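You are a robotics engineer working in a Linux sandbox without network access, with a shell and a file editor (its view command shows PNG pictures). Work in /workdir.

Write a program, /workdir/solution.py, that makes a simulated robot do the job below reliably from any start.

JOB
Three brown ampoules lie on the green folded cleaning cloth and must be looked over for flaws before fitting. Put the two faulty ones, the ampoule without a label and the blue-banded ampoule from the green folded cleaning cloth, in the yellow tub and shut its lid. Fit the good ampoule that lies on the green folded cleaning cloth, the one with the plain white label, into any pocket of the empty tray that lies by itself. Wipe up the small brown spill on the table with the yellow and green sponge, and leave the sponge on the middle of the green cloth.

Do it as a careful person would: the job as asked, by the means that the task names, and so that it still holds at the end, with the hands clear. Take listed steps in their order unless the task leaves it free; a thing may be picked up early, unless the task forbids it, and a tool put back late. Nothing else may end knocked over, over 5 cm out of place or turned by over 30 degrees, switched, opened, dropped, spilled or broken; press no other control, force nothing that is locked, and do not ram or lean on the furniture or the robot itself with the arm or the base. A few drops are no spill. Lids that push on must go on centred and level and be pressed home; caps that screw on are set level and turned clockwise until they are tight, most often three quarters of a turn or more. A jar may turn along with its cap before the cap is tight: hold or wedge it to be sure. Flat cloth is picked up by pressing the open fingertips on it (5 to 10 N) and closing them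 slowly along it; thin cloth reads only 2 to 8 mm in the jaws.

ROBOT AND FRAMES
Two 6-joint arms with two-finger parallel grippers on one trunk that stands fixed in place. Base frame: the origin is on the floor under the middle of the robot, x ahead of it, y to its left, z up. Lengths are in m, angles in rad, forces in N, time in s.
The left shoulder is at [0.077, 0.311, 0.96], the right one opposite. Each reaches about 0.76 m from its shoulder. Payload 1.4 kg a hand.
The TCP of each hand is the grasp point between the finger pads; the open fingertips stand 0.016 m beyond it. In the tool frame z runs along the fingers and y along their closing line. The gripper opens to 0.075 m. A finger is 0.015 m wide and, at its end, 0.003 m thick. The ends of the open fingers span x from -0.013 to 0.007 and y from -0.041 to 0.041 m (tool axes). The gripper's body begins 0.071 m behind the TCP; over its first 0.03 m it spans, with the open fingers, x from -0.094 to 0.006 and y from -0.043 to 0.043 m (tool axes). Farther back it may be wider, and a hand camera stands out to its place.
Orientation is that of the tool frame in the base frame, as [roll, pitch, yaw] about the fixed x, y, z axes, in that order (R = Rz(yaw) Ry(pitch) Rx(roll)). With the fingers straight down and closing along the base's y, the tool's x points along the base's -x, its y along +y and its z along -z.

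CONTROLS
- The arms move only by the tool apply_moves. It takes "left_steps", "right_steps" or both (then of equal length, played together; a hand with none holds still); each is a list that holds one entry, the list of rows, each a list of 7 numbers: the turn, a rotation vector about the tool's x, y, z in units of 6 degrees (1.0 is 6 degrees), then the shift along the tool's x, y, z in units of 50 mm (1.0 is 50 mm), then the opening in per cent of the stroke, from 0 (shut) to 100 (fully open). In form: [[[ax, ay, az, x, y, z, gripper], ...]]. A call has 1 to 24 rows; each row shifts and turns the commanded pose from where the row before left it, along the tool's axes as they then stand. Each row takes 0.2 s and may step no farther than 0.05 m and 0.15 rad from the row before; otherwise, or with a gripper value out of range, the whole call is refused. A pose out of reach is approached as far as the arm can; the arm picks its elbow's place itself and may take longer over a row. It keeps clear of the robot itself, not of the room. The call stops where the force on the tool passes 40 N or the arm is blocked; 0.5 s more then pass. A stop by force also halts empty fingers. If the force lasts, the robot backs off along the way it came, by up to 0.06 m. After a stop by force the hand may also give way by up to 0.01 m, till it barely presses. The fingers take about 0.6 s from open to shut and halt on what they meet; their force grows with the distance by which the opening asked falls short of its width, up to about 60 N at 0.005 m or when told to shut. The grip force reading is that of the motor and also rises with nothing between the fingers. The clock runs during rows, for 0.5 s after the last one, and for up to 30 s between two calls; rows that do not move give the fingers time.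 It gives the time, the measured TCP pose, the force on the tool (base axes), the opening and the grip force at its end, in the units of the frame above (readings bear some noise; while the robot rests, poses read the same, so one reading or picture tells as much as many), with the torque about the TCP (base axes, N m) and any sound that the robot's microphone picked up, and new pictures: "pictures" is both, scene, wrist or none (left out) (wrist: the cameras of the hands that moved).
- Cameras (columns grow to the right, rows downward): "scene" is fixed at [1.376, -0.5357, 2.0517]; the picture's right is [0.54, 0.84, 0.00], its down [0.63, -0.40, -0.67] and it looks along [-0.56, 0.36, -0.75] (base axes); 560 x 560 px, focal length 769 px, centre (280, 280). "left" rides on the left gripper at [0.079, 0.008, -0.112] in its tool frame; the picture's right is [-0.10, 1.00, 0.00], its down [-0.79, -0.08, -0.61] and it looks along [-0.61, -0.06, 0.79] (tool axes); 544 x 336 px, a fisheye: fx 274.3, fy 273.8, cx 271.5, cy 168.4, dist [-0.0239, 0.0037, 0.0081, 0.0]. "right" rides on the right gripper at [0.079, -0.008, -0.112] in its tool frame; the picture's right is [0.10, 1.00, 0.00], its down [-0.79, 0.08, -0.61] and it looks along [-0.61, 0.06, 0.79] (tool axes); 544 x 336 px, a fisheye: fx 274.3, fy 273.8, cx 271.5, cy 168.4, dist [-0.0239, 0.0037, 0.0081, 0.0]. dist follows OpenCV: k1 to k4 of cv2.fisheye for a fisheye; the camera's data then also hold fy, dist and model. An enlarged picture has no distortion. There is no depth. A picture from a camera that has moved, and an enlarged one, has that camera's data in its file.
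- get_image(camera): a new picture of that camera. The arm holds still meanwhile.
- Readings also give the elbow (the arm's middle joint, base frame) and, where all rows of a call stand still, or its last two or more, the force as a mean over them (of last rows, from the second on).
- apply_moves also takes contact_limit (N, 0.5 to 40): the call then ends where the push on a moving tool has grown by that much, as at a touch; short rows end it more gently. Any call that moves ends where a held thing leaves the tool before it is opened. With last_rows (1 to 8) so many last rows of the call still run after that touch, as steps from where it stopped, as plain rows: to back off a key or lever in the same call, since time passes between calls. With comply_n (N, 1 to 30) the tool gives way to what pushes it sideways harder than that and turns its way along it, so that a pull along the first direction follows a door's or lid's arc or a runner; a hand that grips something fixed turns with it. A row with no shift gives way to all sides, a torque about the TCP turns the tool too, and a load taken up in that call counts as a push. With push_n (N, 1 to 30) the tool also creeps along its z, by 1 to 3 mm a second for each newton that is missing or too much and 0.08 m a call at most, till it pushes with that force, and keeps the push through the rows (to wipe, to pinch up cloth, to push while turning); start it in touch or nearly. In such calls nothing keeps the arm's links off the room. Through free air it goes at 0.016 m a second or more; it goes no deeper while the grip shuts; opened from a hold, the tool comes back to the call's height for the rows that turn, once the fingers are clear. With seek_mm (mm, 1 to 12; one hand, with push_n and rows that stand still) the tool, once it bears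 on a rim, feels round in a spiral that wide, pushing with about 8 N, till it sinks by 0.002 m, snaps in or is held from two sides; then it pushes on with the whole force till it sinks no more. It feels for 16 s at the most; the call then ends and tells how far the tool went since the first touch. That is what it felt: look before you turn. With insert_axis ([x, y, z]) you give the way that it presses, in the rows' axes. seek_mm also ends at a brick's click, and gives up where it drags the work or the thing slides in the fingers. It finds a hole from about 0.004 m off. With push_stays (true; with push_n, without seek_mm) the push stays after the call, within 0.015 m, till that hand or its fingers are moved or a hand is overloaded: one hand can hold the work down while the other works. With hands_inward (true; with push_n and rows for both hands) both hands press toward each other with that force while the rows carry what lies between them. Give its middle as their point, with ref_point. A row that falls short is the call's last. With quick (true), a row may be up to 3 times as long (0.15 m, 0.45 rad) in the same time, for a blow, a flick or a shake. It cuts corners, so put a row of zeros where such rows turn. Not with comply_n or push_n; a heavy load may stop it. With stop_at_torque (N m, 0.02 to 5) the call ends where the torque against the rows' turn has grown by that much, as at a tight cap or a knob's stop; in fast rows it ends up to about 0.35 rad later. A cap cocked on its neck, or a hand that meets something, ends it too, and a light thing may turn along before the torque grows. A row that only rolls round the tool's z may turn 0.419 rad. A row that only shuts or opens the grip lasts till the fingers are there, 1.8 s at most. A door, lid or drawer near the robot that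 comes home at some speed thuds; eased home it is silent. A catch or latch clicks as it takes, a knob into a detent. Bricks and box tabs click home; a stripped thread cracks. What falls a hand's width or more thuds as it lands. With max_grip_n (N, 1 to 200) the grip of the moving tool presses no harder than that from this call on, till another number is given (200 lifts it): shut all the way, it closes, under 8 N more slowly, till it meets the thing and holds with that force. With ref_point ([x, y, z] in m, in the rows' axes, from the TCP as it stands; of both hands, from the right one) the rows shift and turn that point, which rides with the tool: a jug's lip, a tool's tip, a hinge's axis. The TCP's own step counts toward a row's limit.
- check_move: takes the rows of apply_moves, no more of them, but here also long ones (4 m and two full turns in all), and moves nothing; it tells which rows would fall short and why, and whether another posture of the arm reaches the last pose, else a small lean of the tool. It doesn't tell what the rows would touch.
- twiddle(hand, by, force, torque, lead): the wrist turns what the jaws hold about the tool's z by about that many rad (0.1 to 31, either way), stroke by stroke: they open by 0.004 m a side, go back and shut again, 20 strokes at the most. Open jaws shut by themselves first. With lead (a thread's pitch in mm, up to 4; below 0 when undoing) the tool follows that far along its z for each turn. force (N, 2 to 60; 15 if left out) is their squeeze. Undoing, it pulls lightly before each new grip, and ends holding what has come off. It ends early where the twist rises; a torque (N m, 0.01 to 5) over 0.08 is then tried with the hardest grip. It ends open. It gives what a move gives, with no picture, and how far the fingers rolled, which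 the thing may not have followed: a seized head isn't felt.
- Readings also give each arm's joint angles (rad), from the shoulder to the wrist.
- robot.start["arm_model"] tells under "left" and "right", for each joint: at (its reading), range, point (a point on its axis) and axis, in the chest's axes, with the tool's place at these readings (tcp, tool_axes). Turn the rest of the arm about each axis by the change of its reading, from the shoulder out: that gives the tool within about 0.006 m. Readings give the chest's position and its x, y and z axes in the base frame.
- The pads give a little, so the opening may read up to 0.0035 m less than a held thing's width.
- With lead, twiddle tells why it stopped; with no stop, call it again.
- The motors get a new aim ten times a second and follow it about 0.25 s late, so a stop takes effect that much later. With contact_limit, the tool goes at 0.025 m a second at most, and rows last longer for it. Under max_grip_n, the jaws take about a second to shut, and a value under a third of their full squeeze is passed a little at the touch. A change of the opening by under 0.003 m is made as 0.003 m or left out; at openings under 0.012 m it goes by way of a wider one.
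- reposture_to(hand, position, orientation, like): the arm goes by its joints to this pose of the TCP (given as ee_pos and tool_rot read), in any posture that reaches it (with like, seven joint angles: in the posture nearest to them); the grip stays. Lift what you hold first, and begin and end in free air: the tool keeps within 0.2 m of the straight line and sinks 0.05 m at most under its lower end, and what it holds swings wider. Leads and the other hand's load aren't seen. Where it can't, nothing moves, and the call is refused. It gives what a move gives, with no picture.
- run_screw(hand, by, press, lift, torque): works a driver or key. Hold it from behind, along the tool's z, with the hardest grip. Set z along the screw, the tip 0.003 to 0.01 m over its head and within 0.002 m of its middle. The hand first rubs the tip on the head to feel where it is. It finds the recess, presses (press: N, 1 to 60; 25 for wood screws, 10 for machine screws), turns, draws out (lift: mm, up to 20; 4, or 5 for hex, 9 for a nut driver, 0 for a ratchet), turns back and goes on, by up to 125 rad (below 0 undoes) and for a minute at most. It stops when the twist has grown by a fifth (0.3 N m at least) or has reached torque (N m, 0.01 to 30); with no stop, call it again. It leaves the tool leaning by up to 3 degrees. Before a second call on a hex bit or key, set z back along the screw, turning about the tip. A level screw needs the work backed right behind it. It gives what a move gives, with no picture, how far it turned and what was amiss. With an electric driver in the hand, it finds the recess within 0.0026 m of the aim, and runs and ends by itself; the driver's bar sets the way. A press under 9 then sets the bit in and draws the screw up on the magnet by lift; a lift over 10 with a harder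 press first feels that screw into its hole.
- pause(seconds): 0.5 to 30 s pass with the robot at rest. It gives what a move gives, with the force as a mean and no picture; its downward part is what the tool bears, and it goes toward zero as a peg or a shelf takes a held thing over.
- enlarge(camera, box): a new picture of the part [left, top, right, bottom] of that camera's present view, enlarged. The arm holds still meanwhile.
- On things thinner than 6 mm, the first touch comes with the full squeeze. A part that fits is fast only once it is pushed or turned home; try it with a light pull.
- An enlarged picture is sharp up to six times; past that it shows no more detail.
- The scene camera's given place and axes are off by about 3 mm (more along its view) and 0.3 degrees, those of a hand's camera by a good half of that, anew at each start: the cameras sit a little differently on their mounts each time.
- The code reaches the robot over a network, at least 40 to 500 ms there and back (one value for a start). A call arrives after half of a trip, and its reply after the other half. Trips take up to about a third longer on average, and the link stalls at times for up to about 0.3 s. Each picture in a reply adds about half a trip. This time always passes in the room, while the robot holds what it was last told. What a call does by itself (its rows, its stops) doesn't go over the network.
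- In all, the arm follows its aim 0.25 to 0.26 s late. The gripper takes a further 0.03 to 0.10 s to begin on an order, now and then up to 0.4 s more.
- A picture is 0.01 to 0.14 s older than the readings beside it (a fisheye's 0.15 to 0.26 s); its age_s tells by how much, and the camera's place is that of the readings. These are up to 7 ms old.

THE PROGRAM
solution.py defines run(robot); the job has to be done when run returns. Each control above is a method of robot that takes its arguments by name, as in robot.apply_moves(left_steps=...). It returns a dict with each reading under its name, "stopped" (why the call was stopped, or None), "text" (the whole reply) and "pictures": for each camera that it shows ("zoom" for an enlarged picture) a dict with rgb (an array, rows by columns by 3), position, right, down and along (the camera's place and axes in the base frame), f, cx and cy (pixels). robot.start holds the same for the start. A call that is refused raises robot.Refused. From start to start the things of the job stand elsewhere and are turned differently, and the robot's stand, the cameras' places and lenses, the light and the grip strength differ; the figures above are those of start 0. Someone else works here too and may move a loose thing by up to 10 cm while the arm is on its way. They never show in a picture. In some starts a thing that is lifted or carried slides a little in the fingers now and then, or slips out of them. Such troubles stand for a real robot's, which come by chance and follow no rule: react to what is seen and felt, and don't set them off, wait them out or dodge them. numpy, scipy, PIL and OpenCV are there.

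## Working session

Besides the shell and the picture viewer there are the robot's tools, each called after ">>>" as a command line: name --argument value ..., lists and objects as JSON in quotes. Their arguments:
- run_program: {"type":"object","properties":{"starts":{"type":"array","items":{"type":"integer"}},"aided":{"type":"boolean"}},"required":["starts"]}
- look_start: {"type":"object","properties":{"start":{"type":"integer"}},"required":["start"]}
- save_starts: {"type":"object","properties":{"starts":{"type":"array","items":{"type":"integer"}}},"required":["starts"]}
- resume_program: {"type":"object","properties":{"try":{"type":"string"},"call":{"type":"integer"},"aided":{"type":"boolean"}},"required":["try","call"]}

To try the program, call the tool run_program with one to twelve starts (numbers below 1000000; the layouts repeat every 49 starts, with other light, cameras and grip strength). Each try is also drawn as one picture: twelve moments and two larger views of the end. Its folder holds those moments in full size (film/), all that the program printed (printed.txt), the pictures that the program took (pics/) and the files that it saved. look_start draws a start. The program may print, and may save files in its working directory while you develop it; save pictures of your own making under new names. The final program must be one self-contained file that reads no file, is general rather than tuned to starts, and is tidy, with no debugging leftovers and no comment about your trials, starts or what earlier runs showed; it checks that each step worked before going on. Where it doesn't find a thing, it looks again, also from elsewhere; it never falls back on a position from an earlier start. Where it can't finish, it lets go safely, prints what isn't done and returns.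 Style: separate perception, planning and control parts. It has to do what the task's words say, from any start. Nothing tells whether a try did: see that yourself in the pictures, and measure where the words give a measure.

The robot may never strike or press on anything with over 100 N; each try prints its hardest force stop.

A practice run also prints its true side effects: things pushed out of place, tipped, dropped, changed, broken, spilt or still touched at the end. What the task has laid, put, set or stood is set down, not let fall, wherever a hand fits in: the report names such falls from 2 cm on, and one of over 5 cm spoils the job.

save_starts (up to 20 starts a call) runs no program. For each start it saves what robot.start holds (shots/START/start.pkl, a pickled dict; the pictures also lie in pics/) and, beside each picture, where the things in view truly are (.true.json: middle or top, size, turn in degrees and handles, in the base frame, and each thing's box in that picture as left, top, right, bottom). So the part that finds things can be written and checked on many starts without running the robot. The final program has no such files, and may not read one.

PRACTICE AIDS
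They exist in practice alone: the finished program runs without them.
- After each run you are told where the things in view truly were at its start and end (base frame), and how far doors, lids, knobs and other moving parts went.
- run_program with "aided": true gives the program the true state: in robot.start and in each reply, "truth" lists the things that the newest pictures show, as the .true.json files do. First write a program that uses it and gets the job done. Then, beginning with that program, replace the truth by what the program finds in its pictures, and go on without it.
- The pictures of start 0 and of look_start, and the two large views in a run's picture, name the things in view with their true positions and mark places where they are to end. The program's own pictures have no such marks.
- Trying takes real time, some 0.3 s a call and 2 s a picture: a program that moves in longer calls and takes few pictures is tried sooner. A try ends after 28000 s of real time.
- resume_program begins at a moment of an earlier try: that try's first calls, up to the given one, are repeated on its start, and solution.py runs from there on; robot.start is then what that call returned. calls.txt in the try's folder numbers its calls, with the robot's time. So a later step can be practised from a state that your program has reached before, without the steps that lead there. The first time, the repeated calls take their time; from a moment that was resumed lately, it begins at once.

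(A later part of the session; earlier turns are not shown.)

```bash
cd /workdir && cat src/b1_geometry.py src/b2_shapes.py src/c_camera.py
```

```text
# =============================================================================
# Geometry and kinematics
# =============================================================================

UP = np.array([0.0, 0.0, 1.0])
HANDS = ("left", "right")
SHOULDER_AXIS = {"left": np.array([0.06, 0.3, 0.96]), "right": np.array([0.06, -0.3, 0.96])}
SHOULDER_OFFSET, UPPER_ARM, FOREARM, FOREARM_CRANK, WRIST_LINK = 0.02, 0.264, 0.2522, 0.2402, 0.0741
WRIST_IN_TOOL = np.array([-0.044, 0.0, -0.1662])
TIP_IN_TOOL = np.array([0.0, 0.0, 0.016])
STROKE = 0.075
JOINT_LOW = np.array([-2.0, -1.45, 0.36, -1.47, -1.45, -1.99])
JOINT_HIGH = np.array([2.0, 1.98, 2.72, 1.47, 1.45, 1.99])


def unit(v):
    v = np.asarray(v, float)
    return v / np.maximum(np.linalg.norm(v, axis=-1, keepdims=True), 1e-12)


def wrap(angle, period=2 * np.pi):
    return (angle + period / 2) % period - period / 2


def heading(yaw):
    yaw = np.asarray(yaw, float)
    return np.stack([np.cos(yaw), np.sin(yaw), np.zeros_like(yaw)], axis=-1)


def turn(rotvec):
    return Rotation.from_rotvec(rotvec).as_matrix()


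def turn_of(matrix):
    return Rotation.from_matrix(matrix).as_rotvec()


def frame(position, rotation=np.eye(3)):
    """Homogeneous pose, or a stack of them."""
    position, rotation = np.asarray(position, float), np.asarray(rotation, float)
    pose = np.zeros(np.broadcast_shapes(position.shape[:-1], rotation.shape[:-2]) + (4, 4))
    pose[..., :3, :3], pose[..., :3, 3], pose[..., 3, 3] = rotation, position, 1.0
    return pose


def carry(pose, points):
    """Points given in a pose's own axes, expressed in its parent's."""
    return np.asarray(points) @ np.swapaxes(pose[..., :3, :3], -1, -2) + (
        pose[..., None, :3, 3] if pose.ndim > 2 and np.ndim(points) > 1 else pose[..., :3, 3])


def shifted(pose, shift):
    moved = pose.copy()
    moved[..., :3, 3] += shift
    return moved


def tool_rotation(yaw, tilt, lean=0.0):
    """Fingers down, then tilted toward the heading `yaw` and leant to its left."""
    angles = np.stack(np.broadcast_arrays(yaw, np.negative(tilt), lean), axis=-1).astype(float)
    return Rotation.from_euler("ZYX", angles).as_matrix() @ np.diag([-1.0, 1.0, -1.0])


def tool_pose(point, rotation, in_tool=TIP_IN_TOOL):
    """The tool pose that brings a point of the tool (by default the fingertips) to `point`."""
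    return frame(np.asarray(point) - rotation @ in_tool, rotation)


def tip_of(pose):
    return pose[..., :3, 3] + pose[..., :3, :3] @ TIP_IN_TOOL


def true_pose(reading, slant):
    """Where a tool stands whose reading is off by `slant`: a tilt about x and y, and a height."""
    return frame(reading[..., :3, 3] + slant[2] * UP, turn([slant[0], slant[1], 0.0]) @ reading[..., :3, :3])


def gap_between(a, b):
    """Distance and angle between two poses."""
    return np.linalg.norm(a[:3, 3] - b[:3, 3]), np.linalg.norm(turn_of(a[:3, :3].T @ b[:3, :3]))


def line_between(a, b, step, angle_step=0.11):
    """Poses from a (left out) to b with the fingertips on a straight line."""
    start, end, twist = tip_of(a), tip_of(b), turn_of(a[:3, :3].T @ b[:3, :3])
    count = int(np.ceil(max(np.linalg.norm(end - start) / step, np.linalg.norm(twist) / angle_step, 1)))
    share = np.arange(1, count + 1)[:, None] / count
    return tool_pose(start + share * (end - start), a[:3, :3] @ turn(share * twist))


def bearing(hand, point):
    """The heading in which an arm reaches out to a point."""
    return np.arctan2(*(point - SHOULDER_AXIS[hand])[1::-1])


def solve_arm(hand, pose):
    """Joint angles (base, shoulder, elbow bend, wrist pitch, wrist yaw, roll) for tool poses."""
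    x, z = pose[..., :3, 0], pose[..., :3, 2]
    wrist = pose[..., :3, 3] + pose[..., :3, :3] @ WRIST_IN_TOOL - SHOULDER_AXIS[hand]
    base = np.arctan2(wrist[..., 1], wrist[..., 0])
    out, side = heading(base), heading(base + np.pi / 2)
    sideways = np.sum(z * side, axis=-1)
    link = unit(z - sideways[..., None] * side)
    knuckle = wrist - WRIST_LINK * link
    reach, height = np.sum(knuckle * out, axis=-1) - SHOULDER_OFFSET, knuckle[..., 2]
    cosine = (reach ** 2 + height ** 2 - UPPER_ARM ** 2 - FOREARM ** 2) / (2 * UPPER_ARM * FOREARM)
    bend = np.arccos(np.clip(cosine, -1, 1))
    shoulder = np.arctan2(reach, height) - np.arctan2(FOREARM * np.sin(bend), UPPER_ARM + FOREARM * np.cos(bend))
    pitch = np.arctan2(-link[..., 2], np.sum(link * out, axis=-1)) - (shoulder + bend + FOREARM_CRANK - np.pi / 2)
    across = np.cross(side, link)
    roll = np.arctan2(np.sum(x * np.cross(z, across), axis=-1), np.sum(x * across, axis=-1))
    return np.stack([base, shoulder, bend, wrap(pitch), np.arcsin(np.clip(sideways, -1, 1)), roll], axis=-1)


def arm_links(hand, joints):
    """Elbow, knuckle (wrist pitch joint), wrist yaw axis and tool pose for joint angles."""
    base, shoulder, bend, pitch, yaw, roll = np.moveaxis(np.asarray(joints)[..., None], -2, 0)
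    out, side = heading(base[..., 0]), heading(base[..., 0] + np.pi / 2)
    elbow = SHOULDER_AXIS[hand] + (SHOULDER_OFFSET + UPPER_ARM * np.sin(shoulder)) * out
    elbow = elbow + UPPER_ARM * np.cos(shoulder) * UP
    knuckle = elbow + FOREARM * (np.sin(shoulder + bend) * out + np.cos(shoulder + bend) * UP)
    slope = shoulder + bend + FOREARM_CRANK - np.pi / 2 + pitch
    link = np.cos(slope) * out - np.sin(slope) * UP
    z, across = np.cos(yaw) * link + np.sin(yaw) * side, np.cross(side, link)
    x = np.cos(roll) * across + np.sin(roll) * np.cross(z, across)
    rotation = np.stack([x, np.cross(z, x), z], axis=-1)
    return elbow, knuckle, across, frame(knuckle + WRIST_LINK * link - rotation @ WRIST_IN_TOOL, rotation)


def joint_margin(joints):
    """How far (rad) the joints stay inside their working ranges; negative when out of reach."""
    return np.minimum(joints - JOINT_LOW, JOINT_HIGH - joints).min(axis=-1)



# =============================================================================
# Shapes of the gripper and of the things (own axes, z = 0 where a thing rests)
# =============================================================================

TABLE_Z = 0.72
CLOTH_HALF, CLOTH_HEIGHT = (0.081, 0.082), 0.020
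SPONGE_HALF, SPONGE_HEIGHT = (0.045, 0.030), 0.032
TRAY_HALF, TRAY_HEIGHT, TRAY_SKIRT = (0.030, 0.071), 0.007, 0.002      # x runs along the pockets, foot end first
POCKETS = (np.arange(10) - 4.5) * 0.013
SEATED_HEIGHT = 0.006
TUB_HALF, TUB_HEIGHT, TUB_WALL = (0.0425, 0.055), 0.095, 0.003      # x points at the hinge
HINGE = np.array([0.045, 0.0, TUB_HEIGHT])
LID_LENGTH, LID_HALF_WIDTH, LID_THICKNESS, TAB_LENGTH, TAB_HALF_WIDTH = 0.088, 0.056, 0.004, 0.100, 0.015
AMPOULE_RADIUS = 0.0052                               # x runs from foot to tip; profiles are (x, radius)
AMPOULE_FOOT = np.array([[-25, 3.6], [-23.9, 4.95], [-20.2, 4.95]]) / 1000
AMPOULE_BODY = np.array([[-25, 3.6], [-23.9, 5.0], [0.0, 5.1], [2.3, 4.1], [4.7, 2.5]]) / 1000
AMPOULE_HEAD = np.array([[6.2, 2.4], [9.8, 3.1], [23.8, 1.9], [25, 0.9]]) / 1000
FINGER_SECTIONS = np.array([[16, -6, 2.5], [0, -20, 5.0], [-8, -28, 6.5], [-35, -54, 19], [-42, -66, 22.5],
                            [-52, -96, 27], [-64, -96, 27]]) / 1000      # (z, back edge x, thickness)
FINGER_FRONT = 0.006


@dataclass(frozen=True)
class Thing:
    """Where something lies. `lid` is the tub's opening angle, `ground` what the thing rests on."""
    kind: str
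    position: np.ndarray
    yaw: float = 0.0
    lid: float = 0.0
    ground: str = "table"

    @property
    def pose(self):
        return frame(self.position, turn(self.yaw * UP))


def lattice(*axes):
    return np.stack(np.meshgrid(*axes, indexing="ij"), axis=-1).reshape(-1, len(axes)).astype(float)


def span(low, high, spacing):
    return np.linspace(low, high, int(np.ceil(abs(high - low) / spacing)) + 1)


def sheet_of(half, z, spacing, inset=0.0):
    """Points that fill a level rectangle."""
    return lattice(*(span(inset - h, h - inset, spacing) for h in half), [z])


def rim_of(half, z, spacing, outset=0.0):
    """Points along the border of a level rectangle."""
    points = sheet_of(half, z, spacing, -outset)
    return points[np.any(np.abs(points[:, :2]) > np.add(half, outset - 1e-6), axis=1)]


def block(half, low, high, bevel=0.0):
    """Corners of an upright block with bevelled upright edges."""
    x, y = half
    return np.unique(np.vstack([lattice([-x, x], [bevel - y, y - bevel], [low, high]),
                                lattice([bevel - x, x - bevel], [-y, y], [low, high])]), axis=0)


def revolved(profile, count=24):
    angle = np.arange(count) * 2 * np.pi / count
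    return np.vstack([np.column_stack([np.full(count, x), r * np.cos(angle), r * np.sin(angle)]) for x, r in profile])


def lid_frame(angle):
    """The lid's axes in the tub's: x from the hinge to the tab, z out of its outer face."""
    angle = np.asarray(angle, float)
    zero = np.zeros_like(angle)
    return frame(HINGE, turn(np.stack([zero, angle, zero], axis=-1)) @ np.diag([-1.0, -1.0, 1.0]))


def lid_corners(angle):
    return carry(lid_frame(angle), lattice([0.003, LID_LENGTH], [-LID_HALF_WIDTH, LID_HALF_WIDTH], [0, LID_THICKNESS]))


def finger_points(side, opening, spacing):
    """Points on one finger's edges and outer face, in tool axes."""
    points = []
    for z in np.unique(np.concatenate([span(0.016, -0.064, spacing), FINGER_SECTIONS[:, 0]]).round(4)):
        back, thickness = (np.interp(-z, -FINGER_SECTIONS[:, 0], FINGER_SECTIONS[:, k]) for k in (1, 2))
        points += [lattice(span(back, FINGER_FRONT, 2 * spacing), [opening / 2 + thickness], [z]),
                   lattice([back, FINGER_FRONT], [opening / 2], [z])]
    return np.vstack(points) * [1, side, 1]


def palm_points(spacing):
    """Points on the gripper's body, in tool axes."""
    half = (0.0515, 0.043)
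    return np.vstack([rim_of(half, z, spacing) for z in (-0.062, -0.075, -0.088)]
                     + [sheet_of(half, -0.062, 1.5 * spacing, 0.015)]) + [-0.0455, 0, 0]


# =============================================================================
# Perception: cameras and colours
# =============================================================================

class Camera:
    """A pinhole or fisheye camera at a pose (axes: right, down, along)."""

    def __init__(self, picture):
        axes = np.column_stack([picture["right"], picture["down"], picture["along"]])
        self.pose = frame(picture["position"], Rotation.from_matrix(axes).as_matrix())
        self.focal = np.array([picture["f"], picture.get("fy", picture["f"])])
        self.centre = np.array([picture["cx"], picture["cy"]]) - 0.5
        self.size = np.array(picture["rgb"].shape[1::-1])
        self.lens = None
        if picture.get("model") == "fisheye":
            angle = np.linspace(0, 1.5, 300)
            self.lens = angle, angle * np.polyval([*picture["dist"][::-1], 1.0], angle ** 2)

    def project(self, points, pose=None):
        """Pixels of points in the base frame."""
        pose = self.pose if pose is None else pose
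        local = (np.asarray(points) - pose[:3, 3]) @ pose[:3, :3]
        if self.lens is None:
            flat = local[..., :2] / np.maximum(local[..., 2:], 1e-3)
        else:
            off_axis = np.arctan2(np.linalg.norm(local[..., :2], axis=-1), local[..., 2])
            flat = unit(local[..., :2]) * np.interp(off_axis, *self.lens)[..., None]
        return self.centre + self.focal * flat

    def rays(self, pixels):
        """Unit directions, in the base frame, in which pixels look."""
        flat = (np.asarray(pixels, float) - self.centre) / self.focal
        if self.lens is not None:
            off_axis = np.interp(np.linalg.norm(flat, axis=-1), *self.lens[::-1])
            flat = unit(flat) * np.tan(off_axis)[..., None]
        return unit(np.concatenate([flat, np.ones_like(flat[..., :1])], axis=-1)) @ self.pose[:3, :3].T

    def cast(self, pixels, height):
        """Where the pixels' rays meet a level plane."""
        rays = self.rays(pixels)
        return self.pose[:3, 3] + rays * (height - self.pose[2, 3]) / np.minimum(rays[..., 2:], -1e-3)

    def sees(self, pixels, border=0):
        return np.all((pixels >= border) & (pixels <= self.size - 1 - border), axis=-1)


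def ramp(value, low, high):
    return np.clip((value - low) / (high - low), 0, 1)


def sample(image, pixels, outside=0.0):
    """Bilinear look-up of an image at a two-dimensional array of pixels."""
    return cv2.remap(image, pixels.astype(np.float32), None, cv2.INTER_LINEAR,
                     borderMode=cv2.BORDER_CONSTANT, borderValue=[outside] * 4)


class Shot:
    """A picture, with its colours measured against the wood of the table."""

    WOOD = np.array([0.12, -0.48, 0.0])      # log(R/G), log(B/G), log(G)
    CLOTH = np.array([-0.52, -0.50, -0.42])

    def __init__(self, picture, wrist=None, hiding=()):
        """`wrist` is the tool pose read with a hand camera's picture; `hiding` lists point sets in the way."""
        self.camera, self.wrist, self.slant = Camera(picture), wrist, np.zeros(3)
        self.mount = None if wrist is None else np.linalg.inv(wrist) @ self.camera.pose
        self.clear = np.ones(picture["rgb"].shape[:2], np.float32)
        for points in hiding:
            cv2.fillConvexPoly(self.clear, cv2.convexHull(self.camera.project(points).round().astype(np.int32)), 0)
        margin = 2 * int(0.008 * self.camera.focal[0]) + 1
        self.clear = cv2.erode(self.clear, np.ones((margin, margin)))
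        log = np.log(cv2.GaussianBlur(picture["rgb"].astype(np.float32), (0, 0), 0.7) + 4)
        self.tones = np.dstack([log[..., 0] - log[..., 1], log[..., 2] - log[..., 1], log[..., 1]])
        self.tones -= self._cast().astype(np.float32)
        self.colours = self._colours()

    def _cast(self):
        """The picture's colour cast and exposure, from the wood or else the cloth."""
        tones = self.tones[::3, ::3][self.clear[::3, ::3] > 0]
        red, blue, light = tones.T
        wood = (red > -0.06) & (red < 0.33) & (blue < -0.24) & (blue > -0.85) & (light > np.log(105))
        for mask, nominal in ((wood, self.WOOD), (red < -0.25, self.CLOTH)):
            if mask.mean() > 0.04:
                return np.median(tones[mask], axis=0) - nominal
        return np.array([0.0, 0.0, np.log(200)])

    def _colours(self):
        """For each colour, how well (0 to 1) every pixel shows it."""
        red, blue, light = np.moveaxis(self.tones, -1, 0)
        neutral = ramp(-np.abs(red), -0.28, -0.16) * ramp(light, -1.2, -0.9)
        pale = neutral * ramp(blue, -0.38, -0.22)
        shaded_white = neutral * ramp(blue + 0.35 * np.clip(-light, 0, 0.4), -0.40, -0.26)
        mustard = ramp(-blue, 0.63, 0.85) * ramp(red, -0.12, -0.02)
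        amber = ramp(red - blue, 0.35, 0.85) * ramp(light, -2.0, -1.5)
        wood = ramp(blue, -0.88, -0.70) * ramp(-blue, 0.20, 0.32) * ramp(red, -0.12, 0.0) * ramp(-red, -0.30, -0.20)
        wood *= ramp(light, -1.1, -0.8)
        green, not_green = ramp(-red, 0.10, 0.27) * ramp(-blue, 0.0, 0.12), ramp(red, -0.44, -0.24)
        scourer = green * ramp(cv2.GaussianBlur(blue - 0.65 * red, (0, 0), 1.2), -0.125, -0.045)
        return {
            "wood": wood, "not wood": 1 - wood, "amber": amber, "not amber": 1 - amber, "pale": pale,
            "green": green, "not green": not_green, "scourer": scourer, "not scourer": 1 - scourer,
            "on cloth": not_green * (1 - wood * ramp(light, -0.7, -0.4)), "paper": neutral * ramp(blue - red, -0.25, -0.12),
            "plastic": pale * ramp(-light, -0.08, 0.04), "dark": ramp(-light, -0.7, 0.5),
            "mustard": mustard, "tub": np.maximum(mustard, 0.5 * shaded_white),
            "white": shaded_white, "lid": np.maximum(shaded_white, 0.5 * mustard),
            "tea": ramp(red + 0.17 * blue, 0.055, 0.095) * ramp(-blue, 0.55, 0.70),
            "blue": ramp(blue - red, 0.35, 0.70) * ramp(blue, 0.05, 0.20),
        }

    def pose_with(self, slant):
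        """The camera's pose if the hand truly stands `slant` off its reading."""
        return self.camera.pose if self.wrist is None else true_pose(self.wrist, slant) @ self.mount

    def take_slant(self, slant):
        self.slant, self.camera.pose = slant, self.pose_with(slant)

    def top_view(self, image, grid, height):
        """An image laid on a level plane; zero where the camera cannot see the plane."""
        pixels = self.camera.project(np.dstack([grid, np.full(grid.shape[:2], height)]))
        return sample(image * self.clear, pixels)
```

```bash
cd /workdir && cat src/d_finding.py src/d_world.py
```

```text
# =============================================================================
# Perception: finding things in a picture and fitting their outlines
# =============================================================================

WORK_AREA = np.array([[0.20, -0.56], [0.80, 0.42]])
NEAR_AREA = np.array([[0.20, -0.45], [0.62, 0.42]])      # where low work within easy reach lies
SYMMETRY = {"cloth": np.pi / 2, "sponge": np.pi, "tray": np.pi, "spill": 0.0, "tub": 2 * np.pi, "ampoule": 2 * np.pi}
SURE_MATCH = {"cloth": 0.6, "sponge": 0.65, "tray": 0.6, "spill": 0.5, "tub": 0.45, "ampoule": 0.55}
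USUAL_HEIGHT_ERROR = 0.002
RIM_SWELL = 0.025       # the glass's glow makes an ampoule look this much nearer than it is
SPONGE_COLOURS = {"table": "green", "cloth": "scourer"}
AMPOULE_COLOURS = {"cloth": ("on cloth", "green", "not green"),      # ground: inside, around, within the outline
                   "table": ("not wood", "wood", "not wood"), "plastic": ("amber", "not amber", "amber")}


def patches_of(thing):
    """What a thing looks like from afar: (colour, weight, points on one level)."""
    if thing.kind == "cloth":
        return [("green", 1, sheet_of(CLOTH_HALF, CLOTH_HEIGHT, 0.005, 0.008)),
                ("not green", 0.4, rim_of(CLOTH_HALF, CLOTH_HEIGHT / 2, 0.003, 0.012))]
    if thing.kind == "sponge":
        top = SPONGE_COLOURS[thing.ground]
        return [(top, 1, sheet_of(SPONGE_HALF, SPONGE_HEIGHT, 0.003, 0.003)),
                ("not " + top, 1, rim_of(SPONGE_HALF, SPONGE_HEIGHT - 0.003, 0.003, 0.008))]
    if thing.kind == "tray":
        return [("plastic", 1, sheet_of(TRAY_HALF, TRAY_HEIGHT, 0.003, 0.003)),
                ("wood", 1, rim_of(TRAY_HALF, TRAY_HEIGHT, 0.003, 0.009))]
    if thing.kind == "spill":
        ring = heading(np.arange(48) * np.pi / 24)
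        return [("tea", 1, np.vstack([ring * r for r in (0.004, 0.009, 0.014)])), ("wood", 0.6, ring * 0.034)]
    if thing.kind == "tub":
        across = span(0.005 - LID_HALF_WIDTH, LID_HALF_WIDTH - 0.005, 0.003)
        lid = [carry(lid_frame(thing.lid), lattice([out], across, [0.002])) for out in (0.02, 0.05, 0.08)]
        return ([("tub", 1, rim_of(TUB_HALF, z, 0.003, -0.005)) for z in (0.006, 0.045, 0.089)]
                + [("lid", 0.5, row) for row in lid])
    inside, around, _ = AMPOULE_COLOURS[thing.ground]
    body = lattice(span(-0.023, 0.002, 0.001), span(-0.0035, 0.0035, 0.001), [0])
    if inside == "amber":
        body = body[np.abs(body[:, 0] + 0.011) > 0.009]          # leaves out the label
    beside = np.vstack([lattice(span(-0.024, 0.002, 0.001), [-0.0085, 0.0085], [0]),
                        lattice(span(0.008, 0.026, 0.001), [-0.0055, 0.0055], [0]),
                        lattice([-0.033, 0.030], span(-0.005, 0.005, 0.001), [0])])
    head = lattice(span(0.008, 0.022, 0.001), [-0.001, 0, 0.001], [0])
    return [(inside, 1, body), (inside, 0.6, head), (around, 1.6, beside)]


def parts_of(thing):
    """A thing's convex parts that have a sharp outline: (colour, corners in the base frame)."""
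    parts = []
    if thing.kind == "sponge":
        parts = [(SPONGE_COLOURS[thing.ground], block(SPONGE_HALF, SPONGE_HEIGHT - 0.006, SPONGE_HEIGHT, 0.005))]
    elif thing.kind == "tray":
        parts = [("pale", block(TRAY_HALF, TRAY_HEIGHT - TRAY_SKIRT, TRAY_HEIGHT))]
    elif thing.kind == "tub":
        parts = [("mustard", block(TUB_HALF, 0.0, TUB_HEIGHT)), ("white", lid_corners(thing.lid))]
    elif thing.kind == "ampoule":
        body = AMPOULE_FOOT if thing.ground == "plastic" else AMPOULE_BODY
        glow = [0, 0.0008 * (thing.ground == "table")]         # the glass's rim looks like the wood
        parts = [(AMPOULE_COLOURS[thing.ground][2], revolved(profile - glow)) for profile in (body, AMPOULE_HEAD)]
    return [(colour, carry(thing.pose, corners)) for colour, corners in parts]


def search(shot, thing, reach=None, count=1, avoid=()):
    """The best matches, as (score, thing), within `reach` of where `thing` lay or else anywhere.

    `avoid` lists (position, radius) of places to leave out.
    """
    cell = 0.0012 if thing.kind == "ampoule" else 0.003
    low, high = NEAR_AREA if thing.kind in ("cloth", "tray", "spill") else WORK_AREA
    if reach is not None:
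        low, high = np.clip([thing.position[:2] - reach, thing.position[:2] + reach], low, high)
    patches = patches_of(thing)
    pad = int(max(np.linalg.norm(points[:, :2], axis=1).max() for _, _, points in patches) / cell) + 2
    axes = [np.arange(a - pad * cell, b + (pad + 1) * cell, cell) for a, b in zip(low, high)]
    grid = np.stack(np.meshgrid(*axes, indexing="ij"), axis=-1)
    views = [shot.top_view(2 * shot.colours[colour] - 1, grid, thing.position[2] + points[0, 2])
             for colour, _, points in patches]
    total, period = sum(weight for _, weight, _ in patches), SYMMETRY[thing.kind]
    best, best_yaw = np.full(grid.shape[:2], -1.0), np.zeros(grid.shape[:2])
    for yaw in thing.yaw + (wrap(np.arange(0, period - 0.01, np.pi / 24), period) if period else np.zeros(1)):
        score = 0
        for view, (_, weight, points) in zip(views, patches):
            kernel = np.zeros((2 * pad + 1,) * 2, np.float32)
            np.add.at(kernel, tuple(pad + np.round(points @ turn(yaw * UP)[:2].T / cell).astype(int).T), 1)
            score = score + cv2.filter2D(view, -1, kernel * (weight / total / max(len(points), 1)), borderType=0)
        if thing.kind == "tub" and reach:       # with its lid down it looks much the same from all sides
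            score = score - 0.05 * abs(yaw - thing.yaw)
        best_yaw[score > best] = yaw
        best = np.maximum(best, score)
    best[np.any((grid < low - cell) | (grid > high + cell), axis=-1)] = -1
    for position, radius in avoid:
        best[np.linalg.norm(grid - position[:2], axis=-1) < radius] = -1
    found = []
    for _ in range(count):
        index = np.unravel_index(best.argmax(), best.shape)
        position, yaw = np.append(grid[index], thing.position[2]), best_yaw[index]
        found.append((best[index], replace(thing, position=position, yaw=yaw)))
        best[np.all(np.abs((grid - grid[index]) @ turn(yaw * UP)[:2, :2]) < (0.045, 0.009), axis=-1)] = -1
    return found


def silhouette(camera, pose, corners, count):
    """Samples along a convex part's silhouette: weights on its corners, pixels and outward normals."""
    hull = cv2.convexHull(camera.project(corners, pose).astype(np.float32), returnPoints=False).ravel()
    after = np.roll(hull, -1)
    ends = np.cumsum(np.linalg.norm(corners[after] - corners[hull], axis=1))
    along = np.interp((np.arange(count) + 0.5) / count * ends[-1], np.append(0, ends), np.arange(len(hull) + 1))
    edge, share = along.astype(int), along % 1
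    weights = np.zeros((count, len(corners)))
    weights[np.arange(count), hull[edge]] += 1 - share
    weights[np.arange(count), after[edge]] += share
    points = weights @ corners
    pixels = camera.project(points, pose)
    tangent = unit(camera.project(points + 1e-4 * unit(corners[after[edge]] - corners[hull[edge]]), pose) - pixels)
    return weights, pixels, tangent[:, ::-1] * [1, -1]


def find_edges(shot, colour, pixels, normals, reach):
    """Along each normal, within `reach` pixels: where the colour ends, how clearly, and whether it is in view."""
    offsets = np.arange(-int(reach) - 5, int(reach) + 6, dtype=float)
    track = pixels[:, None] + offsets[:, None] * normals[:, None]
    seen = sample(shot.clear, track) > 0.99
    step = ndimage.correlate1d(sample(shot.colours[colour], track), np.array([1, 1, 1, 0, 0, 0, -1, -1, -1]) / 3)
    step *= ndimage.minimum_filter1d(seen, 7) & (np.abs(offsets) <= reach)
    peak = np.argmax(step * np.exp(-0.5 * (offsets / (reach + 1)) ** 2), axis=1)
    change = np.linalg.norm(np.gradient(sample(shot.tones, track), axis=1) * [1.5, 1.0, 0.3], axis=-1)
    pull = change ** 4 * (np.abs(offsets - offsets[peak, None]) <= 2) + 1e-12 * (offsets == offsets[peak, None])
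    return pull @ offsets / pull.sum(axis=1), step[np.arange(len(peak)), peak], seen[:, len(offsets) // 2]


def overlapped(outlines, normals):
    """For all samples on convex outlines: whether they lie within another outline, which may hide them."""
    beyond = np.einsum("nk,pmk->npm", outlines.reshape(-1, 2), normals) - np.sum(outlines * normals, axis=-1)
    within = beyond.max(axis=-1) < 1.5
    within[np.arange(len(within)), np.repeat(np.arange(len(outlines)), outlines.shape[1])] = False
    return within.any(axis=1)


def fit_outline(shot, scene, spread, reaches, expected=0.0, count=110):
    """Fit parameters so that the silhouettes lie on the picture's edges.

    `scene(parameters)` gives the camera's pose and the convex parts; the parameters start at zero and
    should lie within `spread` of `expected`. `reaches` (m) are the ever narrower bands searched for edges.
    Returns the parameters and, for each part, the share of its visible outline that the picture confirms.
    """
    camera, spread, values = shot.camera, np.asarray(spread), np.zeros(len(spread))
    for reach in (*reaches, reaches[-1]):
        pose, parts = scene(values)
        scale = camera.focal[0] / np.linalg.norm(parts[0][1].mean(axis=0) - pose[:3, 3])
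        band = max(reach * scale, 2.0)
        weights, outlines, edges = [], [], []
        for colour, corners in parts:
            mix, pixels, normals = silhouette(camera, pose, corners, count)
            offset, strength, seen = find_edges(shot, colour, pixels, normals, band)
            weights.append(mix)
            outlines.append(pixels)
            edges.append((normals, np.sum(pixels * normals, axis=1) + offset, strength, seen))
        normals, target, strength, seen = (np.concatenate(column) for column in zip(*edges))

        def misfit(trial):
            trial_pose, trial_parts = scene(trial)
            points = np.vstack([mix @ corners for mix, (_, corners) in zip(weights, trial_parts)])
            return np.sum(camera.project(points, trial_pose) * normals, axis=1) - target

        for _ in range(4):
            error = misfit(values)
            slope = np.column_stack([misfit(values + 1e-3 * row) - error for row in np.diag(spread)]) / 1e-3
            trust = 0.25 * ramp(strength, 0.25, 0.6) / (1 + (error / (0.35 * band)) ** 2) ** 2
            trust *= min(1.0, (reaches[-1] * scale + 2) / band) ** 2
            values = values - spread * np.linalg.solve(slope.T @ (trust[:, None] * slope) + np.eye(len(spread)),
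                                                       slope.T @ (trust * error) + (values - expected) / spread)
    confirmed = (strength > 0.3) & (np.abs(misfit(values)) < 0.6 * band)
    seen &= confirmed | ~overlapped(np.array(outlines), normals.reshape(-1, count, 2))
    confirmed, seen = (flags.reshape(-1, count).sum(axis=1) for flags in (confirmed, seen))
    return values, confirmed / np.maximum(seen, 0.4 * count)


def refine(shot, things):
    """Fit things that lie level, and with them the slant of the hand that took the picture.

    Returns the fitted things, how well the picture confirms each, and the slant.
    """
    def moved(values):
        return [replace(thing, position=thing.position + [x, y, 0], yaw=thing.yaw + yaw, lid=thing.lid + lid)
                for thing, (x, y, yaw, lid) in zip(things, values[3:].reshape(-1, 4))]

    def scene(values):
        return shot.pose_with(shot.slant + values[:3]), [part for thing in moved(values) for part in parts_of(thing)]

    kinds, expected = {thing.kind for thing in things}, np.zeros(3 + 4 * len(things))
    expected[2] = USUAL_HEIGHT_ERROR - shot.slant[2]
    if "ampoule" not in kinds:              # the sponge's soft outline tells little of the tilt
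        tilt = 0.004 if kinds == {"sponge"} else 0.04
        spread, reaches = [tilt, tilt, 0.004], (0.012, 0.008, 0.004, 0.002, 0.0012)
    elif things[0].ground == "cloth":
        spread, reaches = [0.01, 0.01, 0.003], (0.003, 0.002, 0.001, 0.0006)
    else:                                   # too faint an outline to tell the slant by
        spread, reaches, expected = [1e-5] * 3, (0.003, 0.002, 0.0012), 0.0
    values, confirmed = fit_outline(shot, scene, spread + [0.02, 0.02, 0.2, 0.1] * len(things), reaches, expected)
    ends = np.cumsum([len(parts_of(thing)) for thing in things])
    return moved(values), [share.mean() for share in np.split(confirmed, ends[:-1])], shot.slant + values[:3]


def lid_angle(shot, tub):
    """The opening at which the lid of a located tub covers the most white and the least else."""
    evidence = (2 * shot.colours["white"] - 1) * shot.clear
    face = (0.1 * shot.camera.focal[0] / np.linalg.norm(tub.position + 0.1 * UP - shot.camera.pose[:3, 3])) ** 2

    def score(angle):
        outline = shot.camera.project(carry(tub.pose, lid_corners(angle))).round().astype(np.int32)
        covered = cv2.fillConvexPoly(np.zeros_like(evidence), cv2.convexHull(outline), 1)
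        return np.sum(evidence * covered) / face - 0.04 * abs(angle - tub.lid)

    return max(np.radians(np.arange(0, 126, 4)), key=score)


def read_label(shot, ampoule):
    """'bare', 'blue' or 'plain', from the colours along the side of the body that faces the camera."""
    facing = unit((shot.camera.pose[:3, 3] - ampoule.position) @ ampoule.pose[:3, :3] * [0, 1, 1])
    around = turn(span(-0.9, 0.9, 0.1)[:, None] * [1, 0, 0]) @ facing * AMPOULE_RADIUS
    along = span(-0.024, -0.004, 0.0004)
    pixels = shot.camera.project(carry(ampoule.pose, along[:, None, None] * [1, 0, 0] + around))
    band = ndimage.uniform_filter1d(sample(shot.colours["blue"], pixels).mean(axis=1), 4).max()
    paper = sample(shot.colours["paper"], pixels)[along > -0.015].mean()
    return "blue" if band > 0.4 else "plain" if paper > 0.45 else "bare"


def fit_ampoule(shot, lens, guess, play, parts):
    """Fit a labelled ampoule by two parts, foot and head. `lens` (the camera's pose) and `guess` share their axes.

    `play` tells how far the guess may be off along x, y and z and about y. Returns the pose and its quality.
    """
    def moved(pose, values):
        return frame(pose[:3, 3] + values[..., :3], turn(values[..., 3:] * [0, 1, 0]) @ pose[:3, :3])

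    trials = moved(guess, lattice(*(span(-most, most, step) for most, step in zip(play, (0.001, 0.001, 0.0015, 0.075)))))
    score = 0
    for (colour, corners), weight in zip(parts, (1.0, 0.8)):
        mix, _, normals = silhouette(shot.camera, lens, carry(guess, corners), 32)
        pixels = shot.camera.project(carry(trials, mix @ corners), lens)
        for side in (1, -1):
            shown = sample(shot.colours[colour], pixels - side * 0.006 * shot.camera.focal[0] * normals)
            score = score + side * weight * shown.mean(axis=1)
    best = trials[np.argmax(score)]

    def scene(values):
        return lens, [(colour, carry(moved(best, values), corners)) for colour, corners in parts]

    values, confirmed = fit_outline(shot, scene, np.clip(play, 1e-5, [0.003, 0.002, 0.003, 0.1]), (0.0015, 0.001, 0.0005))
    return moved(best, values), confirmed.mean()


def fit_held(shot, held):
    """The pose, in the tool's axes, of the ampoule between the fingers, and the fit's quality."""
    parts = [("amber", revolved(AMPOULE_FOOT)), ("dark", revolved(AMPOULE_HEAD))]
    pose, quality = fit_ampoule(shot, shot.mount, held, (0.012, 0.002, 0.006, 0.45), parts)
    ray, former = pose[:3, 3] - shot.mount[:3, 3], held[:3, 3] - shot.mount[:3, 3]
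    depth = (np.linalg.norm(ray) * (1 + RIM_SWELL) + former @ unit(ray)) / 2       # one picture tells depth poorly
    return frame(shot.mount[:3, 3] + depth * unit(ray), pose[:3, :3]), quality


def lies_seated(shot, tray, pocket):
    """Whether the picture shows an ampoule that lies flat in this pocket of the tray."""
    foot = revolved(AMPOULE_FOOT)
    parts = [("amber", foot[foot[:, 2] > -0.0015]), ("amber", revolved(AMPOULE_HEAD))]      # the tray hides the underside
    lens, seat = np.linalg.inv(tray.pose) @ shot.camera.pose, frame([0, pocket, SEATED_HEIGHT])
    pose, quality = fit_ampoule(shot, lens, seat, (0.015, 0.004, 0.0, 0.25), parts)
    along, across, slope = pose[0, 3], pose[1, 3] - pocket, np.degrees(pose[2, 0])
    return quality > 0.35 and -0.002 < along < 0.0033 and abs(across) < 0.002 and -5.5 < slope < 2.7


# =============================================================================
# Perception: what is known of the things
# =============================================================================

NAMES = ("cloth", "tub", "tray", "sponge", "spill")
LID_OPEN = np.radians(120)


class World:
    """The things by name, kept up to date from pictures. Ampoules go by their labels."""

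    def __init__(self):
        self.things = {}

    def covers(self, name, point, margin=0.0):
        """Whether a point lies over the cloth, the tray or the tub."""
        half = {"cloth": CLOTH_HALF, "tray": TRAY_HALF, "tub": TUB_HALF}[name]
        return name in self.things and np.all(np.abs(carry(np.linalg.inv(self.things[name].pose), point))[:2] < np.add(half, margin))

    def _match(self, shot, name, guess, reach):
        """The best match for a thing as (score, thing); the sponge may lie on the table or on the cloth."""
        cloth = self.things.get("cloth")
        if name != "sponge" or cloth is None:
            return search(shot, guess, reach)[0]
        on_table = replace(guess, position=np.append(guess.position[:2], TABLE_Z), ground="table")
        matches = search(shot, on_table, reach, avoid=[(cloth.position, 0.1)])
        if reach and self.covers("cloth", guess.position, 0.06):
            on_cloth = replace(guess, position=cloth.position + CLOTH_HEIGHT * UP, ground="cloth")
            matches += search(shot, on_cloth, 0.09)
        return max(matches, key=lambda match: match[0])

    def sight(self, shot, guesses, reach, lid_moved=False):
        """Find and fit things near their guesses. Returns those that the picture confirms; sets the shot's slant."""
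        matches = {name: self._match(shot, name, guess, reach) for name, guess in guesses.items()}
        if lid_moved and "tub" in matches:
            tub = matches["tub"][1]
            other = self._match(shot, "tub", replace(tub, lid=lid_angle(shot, tub)), reach)
            matches["tub"] = max(matches["tub"], other, key=lambda match: match[0] + refine(shot, [match[1]])[1][0])
        matches = {name: match for name, match in matches.items() if match[0] > SURE_MATCH[match[1].kind]}
        found = {name: thing for name, (_, thing) in matches.items() if not parts_of(thing)}
        sharp = [name for name in matches if name not in found]
        if sharp:
            fitted, qualities, slant = refine(shot, [matches[name][1] for name in sharp])
            good = {name: thing for name, thing, quality in zip(sharp, fitted, qualities)
                    if quality > 0.35 and quality + matches[name][0] > 1.15}
            if good and shot.wrist is not None:
                before = shot.camera.project([thing.position for thing in found.values()] or np.zeros((0, 3)))
                shot.take_slant(slant)
                found = {name: replace(thing, position=shot.camera.cast(pixel, thing.position[2]))
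                         for (name, thing), pixel in zip(found.items(), before)}
            found.update(good)
        if "tray" in found:                 # the pockets' wide ends face the robot
            found["tray"] = replace(found["tray"], yaw=wrap(found["tray"].yaw, np.pi))
        return found

    def survey(self, shot, names):
        """Search a whole picture for things. Returns the names that are still missing."""
        missing = []
        for name in names:
            guess = self.things.get(name) or Thing(name, TABLE_Z * UP, lid=LID_OPEN)
            found = self.sight(shot, {name: guess}, None)
            self.things.update(found)
            missing += [name] * (not found)
        return missing

    def observe(self, shot, target=None, lid_moved=False):
        """Bring the things near a hand's camera up to date. Returns the names that were seen."""
        camera = shot.camera
        guesses = {name: thing for name, thing in self.things.items() if name in NAMES and (name == target or (
            np.linalg.norm(thing.position - camera.pose[:3, 3]) < 0.4 and camera.sees(camera.project(thing.position), 20)))}
        found = self.sight(shot, guesses, 0.12, lid_moved)
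        self.things.update(found)
        return set(found)

    def notice_moves(self, shot):
        """Take over from the fixed camera what has clearly been moved."""
        for name in NAMES[:-1]:
            if name in self.things:
                thing = self.sight(shot, {name: self.things[name]}, 0.14).get(name)
                if thing and np.linalg.norm(thing.position - self.things[name].position) > 0.035:
                    self.things[name] = thing

    def _label_of(self, shot, ampoule):
        """An ampoule's label; where the view is too flat to read it, that of the one last seen at its place."""
        if abs(unit(ampoule.position - shot.camera.pose[:3, 3]) @ ampoule.pose[:3, 0]) < 0.72:
            return read_label(shot, ampoule)
        for label, known in self.things.items():
            along, across, _ = np.abs(carry(np.linalg.inv(ampoule.pose), known.position))
            if known.kind == "ampoule" and along < 0.03 and across < 0.02:
                return label
        return None

    def observe_ampoules(self, shot, near, reach, wanted):
        """Find the ampoules around a place and read their labels. Returns whether `wanted` is among them."""
        levels = [("cloth", CLOTH_HEIGHT, lambda place: True),
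                  ("table", 0.0, lambda place: not self.covers("tray", place, 0.003)),
                  ("plastic", TRAY_HEIGHT - 0.004, lambda place: self.covers("tray", place, 0.005))]
        if self.things["tub"].lid < 0.2:
            levels.append(("plastic", TUB_HEIGHT + LID_THICKNESS, lambda place: self.covers("tub", place)))
        for ground, height, supports in levels:
            guess = Thing("ampoule", np.append(near[:2], TABLE_Z + height + AMPOULE_RADIUS), ground=ground)
            matches = [thing for score, thing in search(shot, guess, reach, 3)[::-1]
                       if score > SURE_MATCH["ampoule"] + 0.1 * (ground == "table") and supports(thing.position)]
            if matches:
                fitted, qualities, slant = refine(shot, matches)
                shot.take_slant(slant)
                seen = {self._label_of(shot, thing): thing for thing, quality in zip(fitted, qualities) if quality > 0.3}
                self.things.update({label: thing for label, thing in seen.items()
                                    if label == wanted or label and ground == "cloth"})
                if wanted in seen:
                    return True
        return False

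    def free_places(self, shots, radius):
        """Places, as rows of x, y, z, around which the pictures show `radius` of bare wood."""
        cell = 0.005
        grid = np.stack(np.meshgrid(*(np.arange(a, b, cell) for a, b in NEAR_AREA.T), indexing="ij"), axis=-1)
        bare = np.any([shot.top_view(shot.colours["wood"], grid, TABLE_Z) > 0.4 for shot in shots], axis=0)
        room = cell * ndimage.distance_transform_edt(np.pad(ndimage.binary_closing(bare), 1))[1:-1, 1:-1]
        places = grid[::2, ::2][room[::2, ::2] > radius]
        if "spill" in self.things:
            places = places[np.linalg.norm(places - self.things["spill"].position[:2], axis=1) > radius + 0.03]
        return np.column_stack([places, np.full(len(places), TABLE_Z)])


def spill_left(shot, spill):
    """The area of the spill that a picture still shows, its middle, and whether its place is in plain view."""
    cell = 0.002
    grid = spill.position[:2] + np.stack(np.meshgrid(*[span(-0.08, 0.08, cell)] * 2, indexing="ij"), axis=-1)
    tea, wood = (shot.top_view(shot.colours[colour], grid, TABLE_Z) > 0.4 for colour in ("tea", "wood"))
    bare = ndimage.binary_fill_holes(ndimage.binary_opening(wood | tea))
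    red, _, light = (view - ndimage.median_filter(view, 17) for view in
                     (shot.top_view(tone, grid, TABLE_Z) for tone in np.moveaxis(shot.tones, -1, 0)))
    away = np.linalg.norm(grid - spill.position[:2], axis=-1)
    stain = (tea | (light < -0.09) & (red > 0.03)) & ndimage.binary_erosion(bare, iterations=3) & (away < 0.055)
    stain = ndimage.binary_opening(stain, np.ones((2, 2)))
    middle = np.append(grid[stain].mean(axis=0), TABLE_Z) if stain.any() else spill.position
    return stain.sum() * cell ** 2, middle, bare[away < 0.04].mean() > 0.97
```

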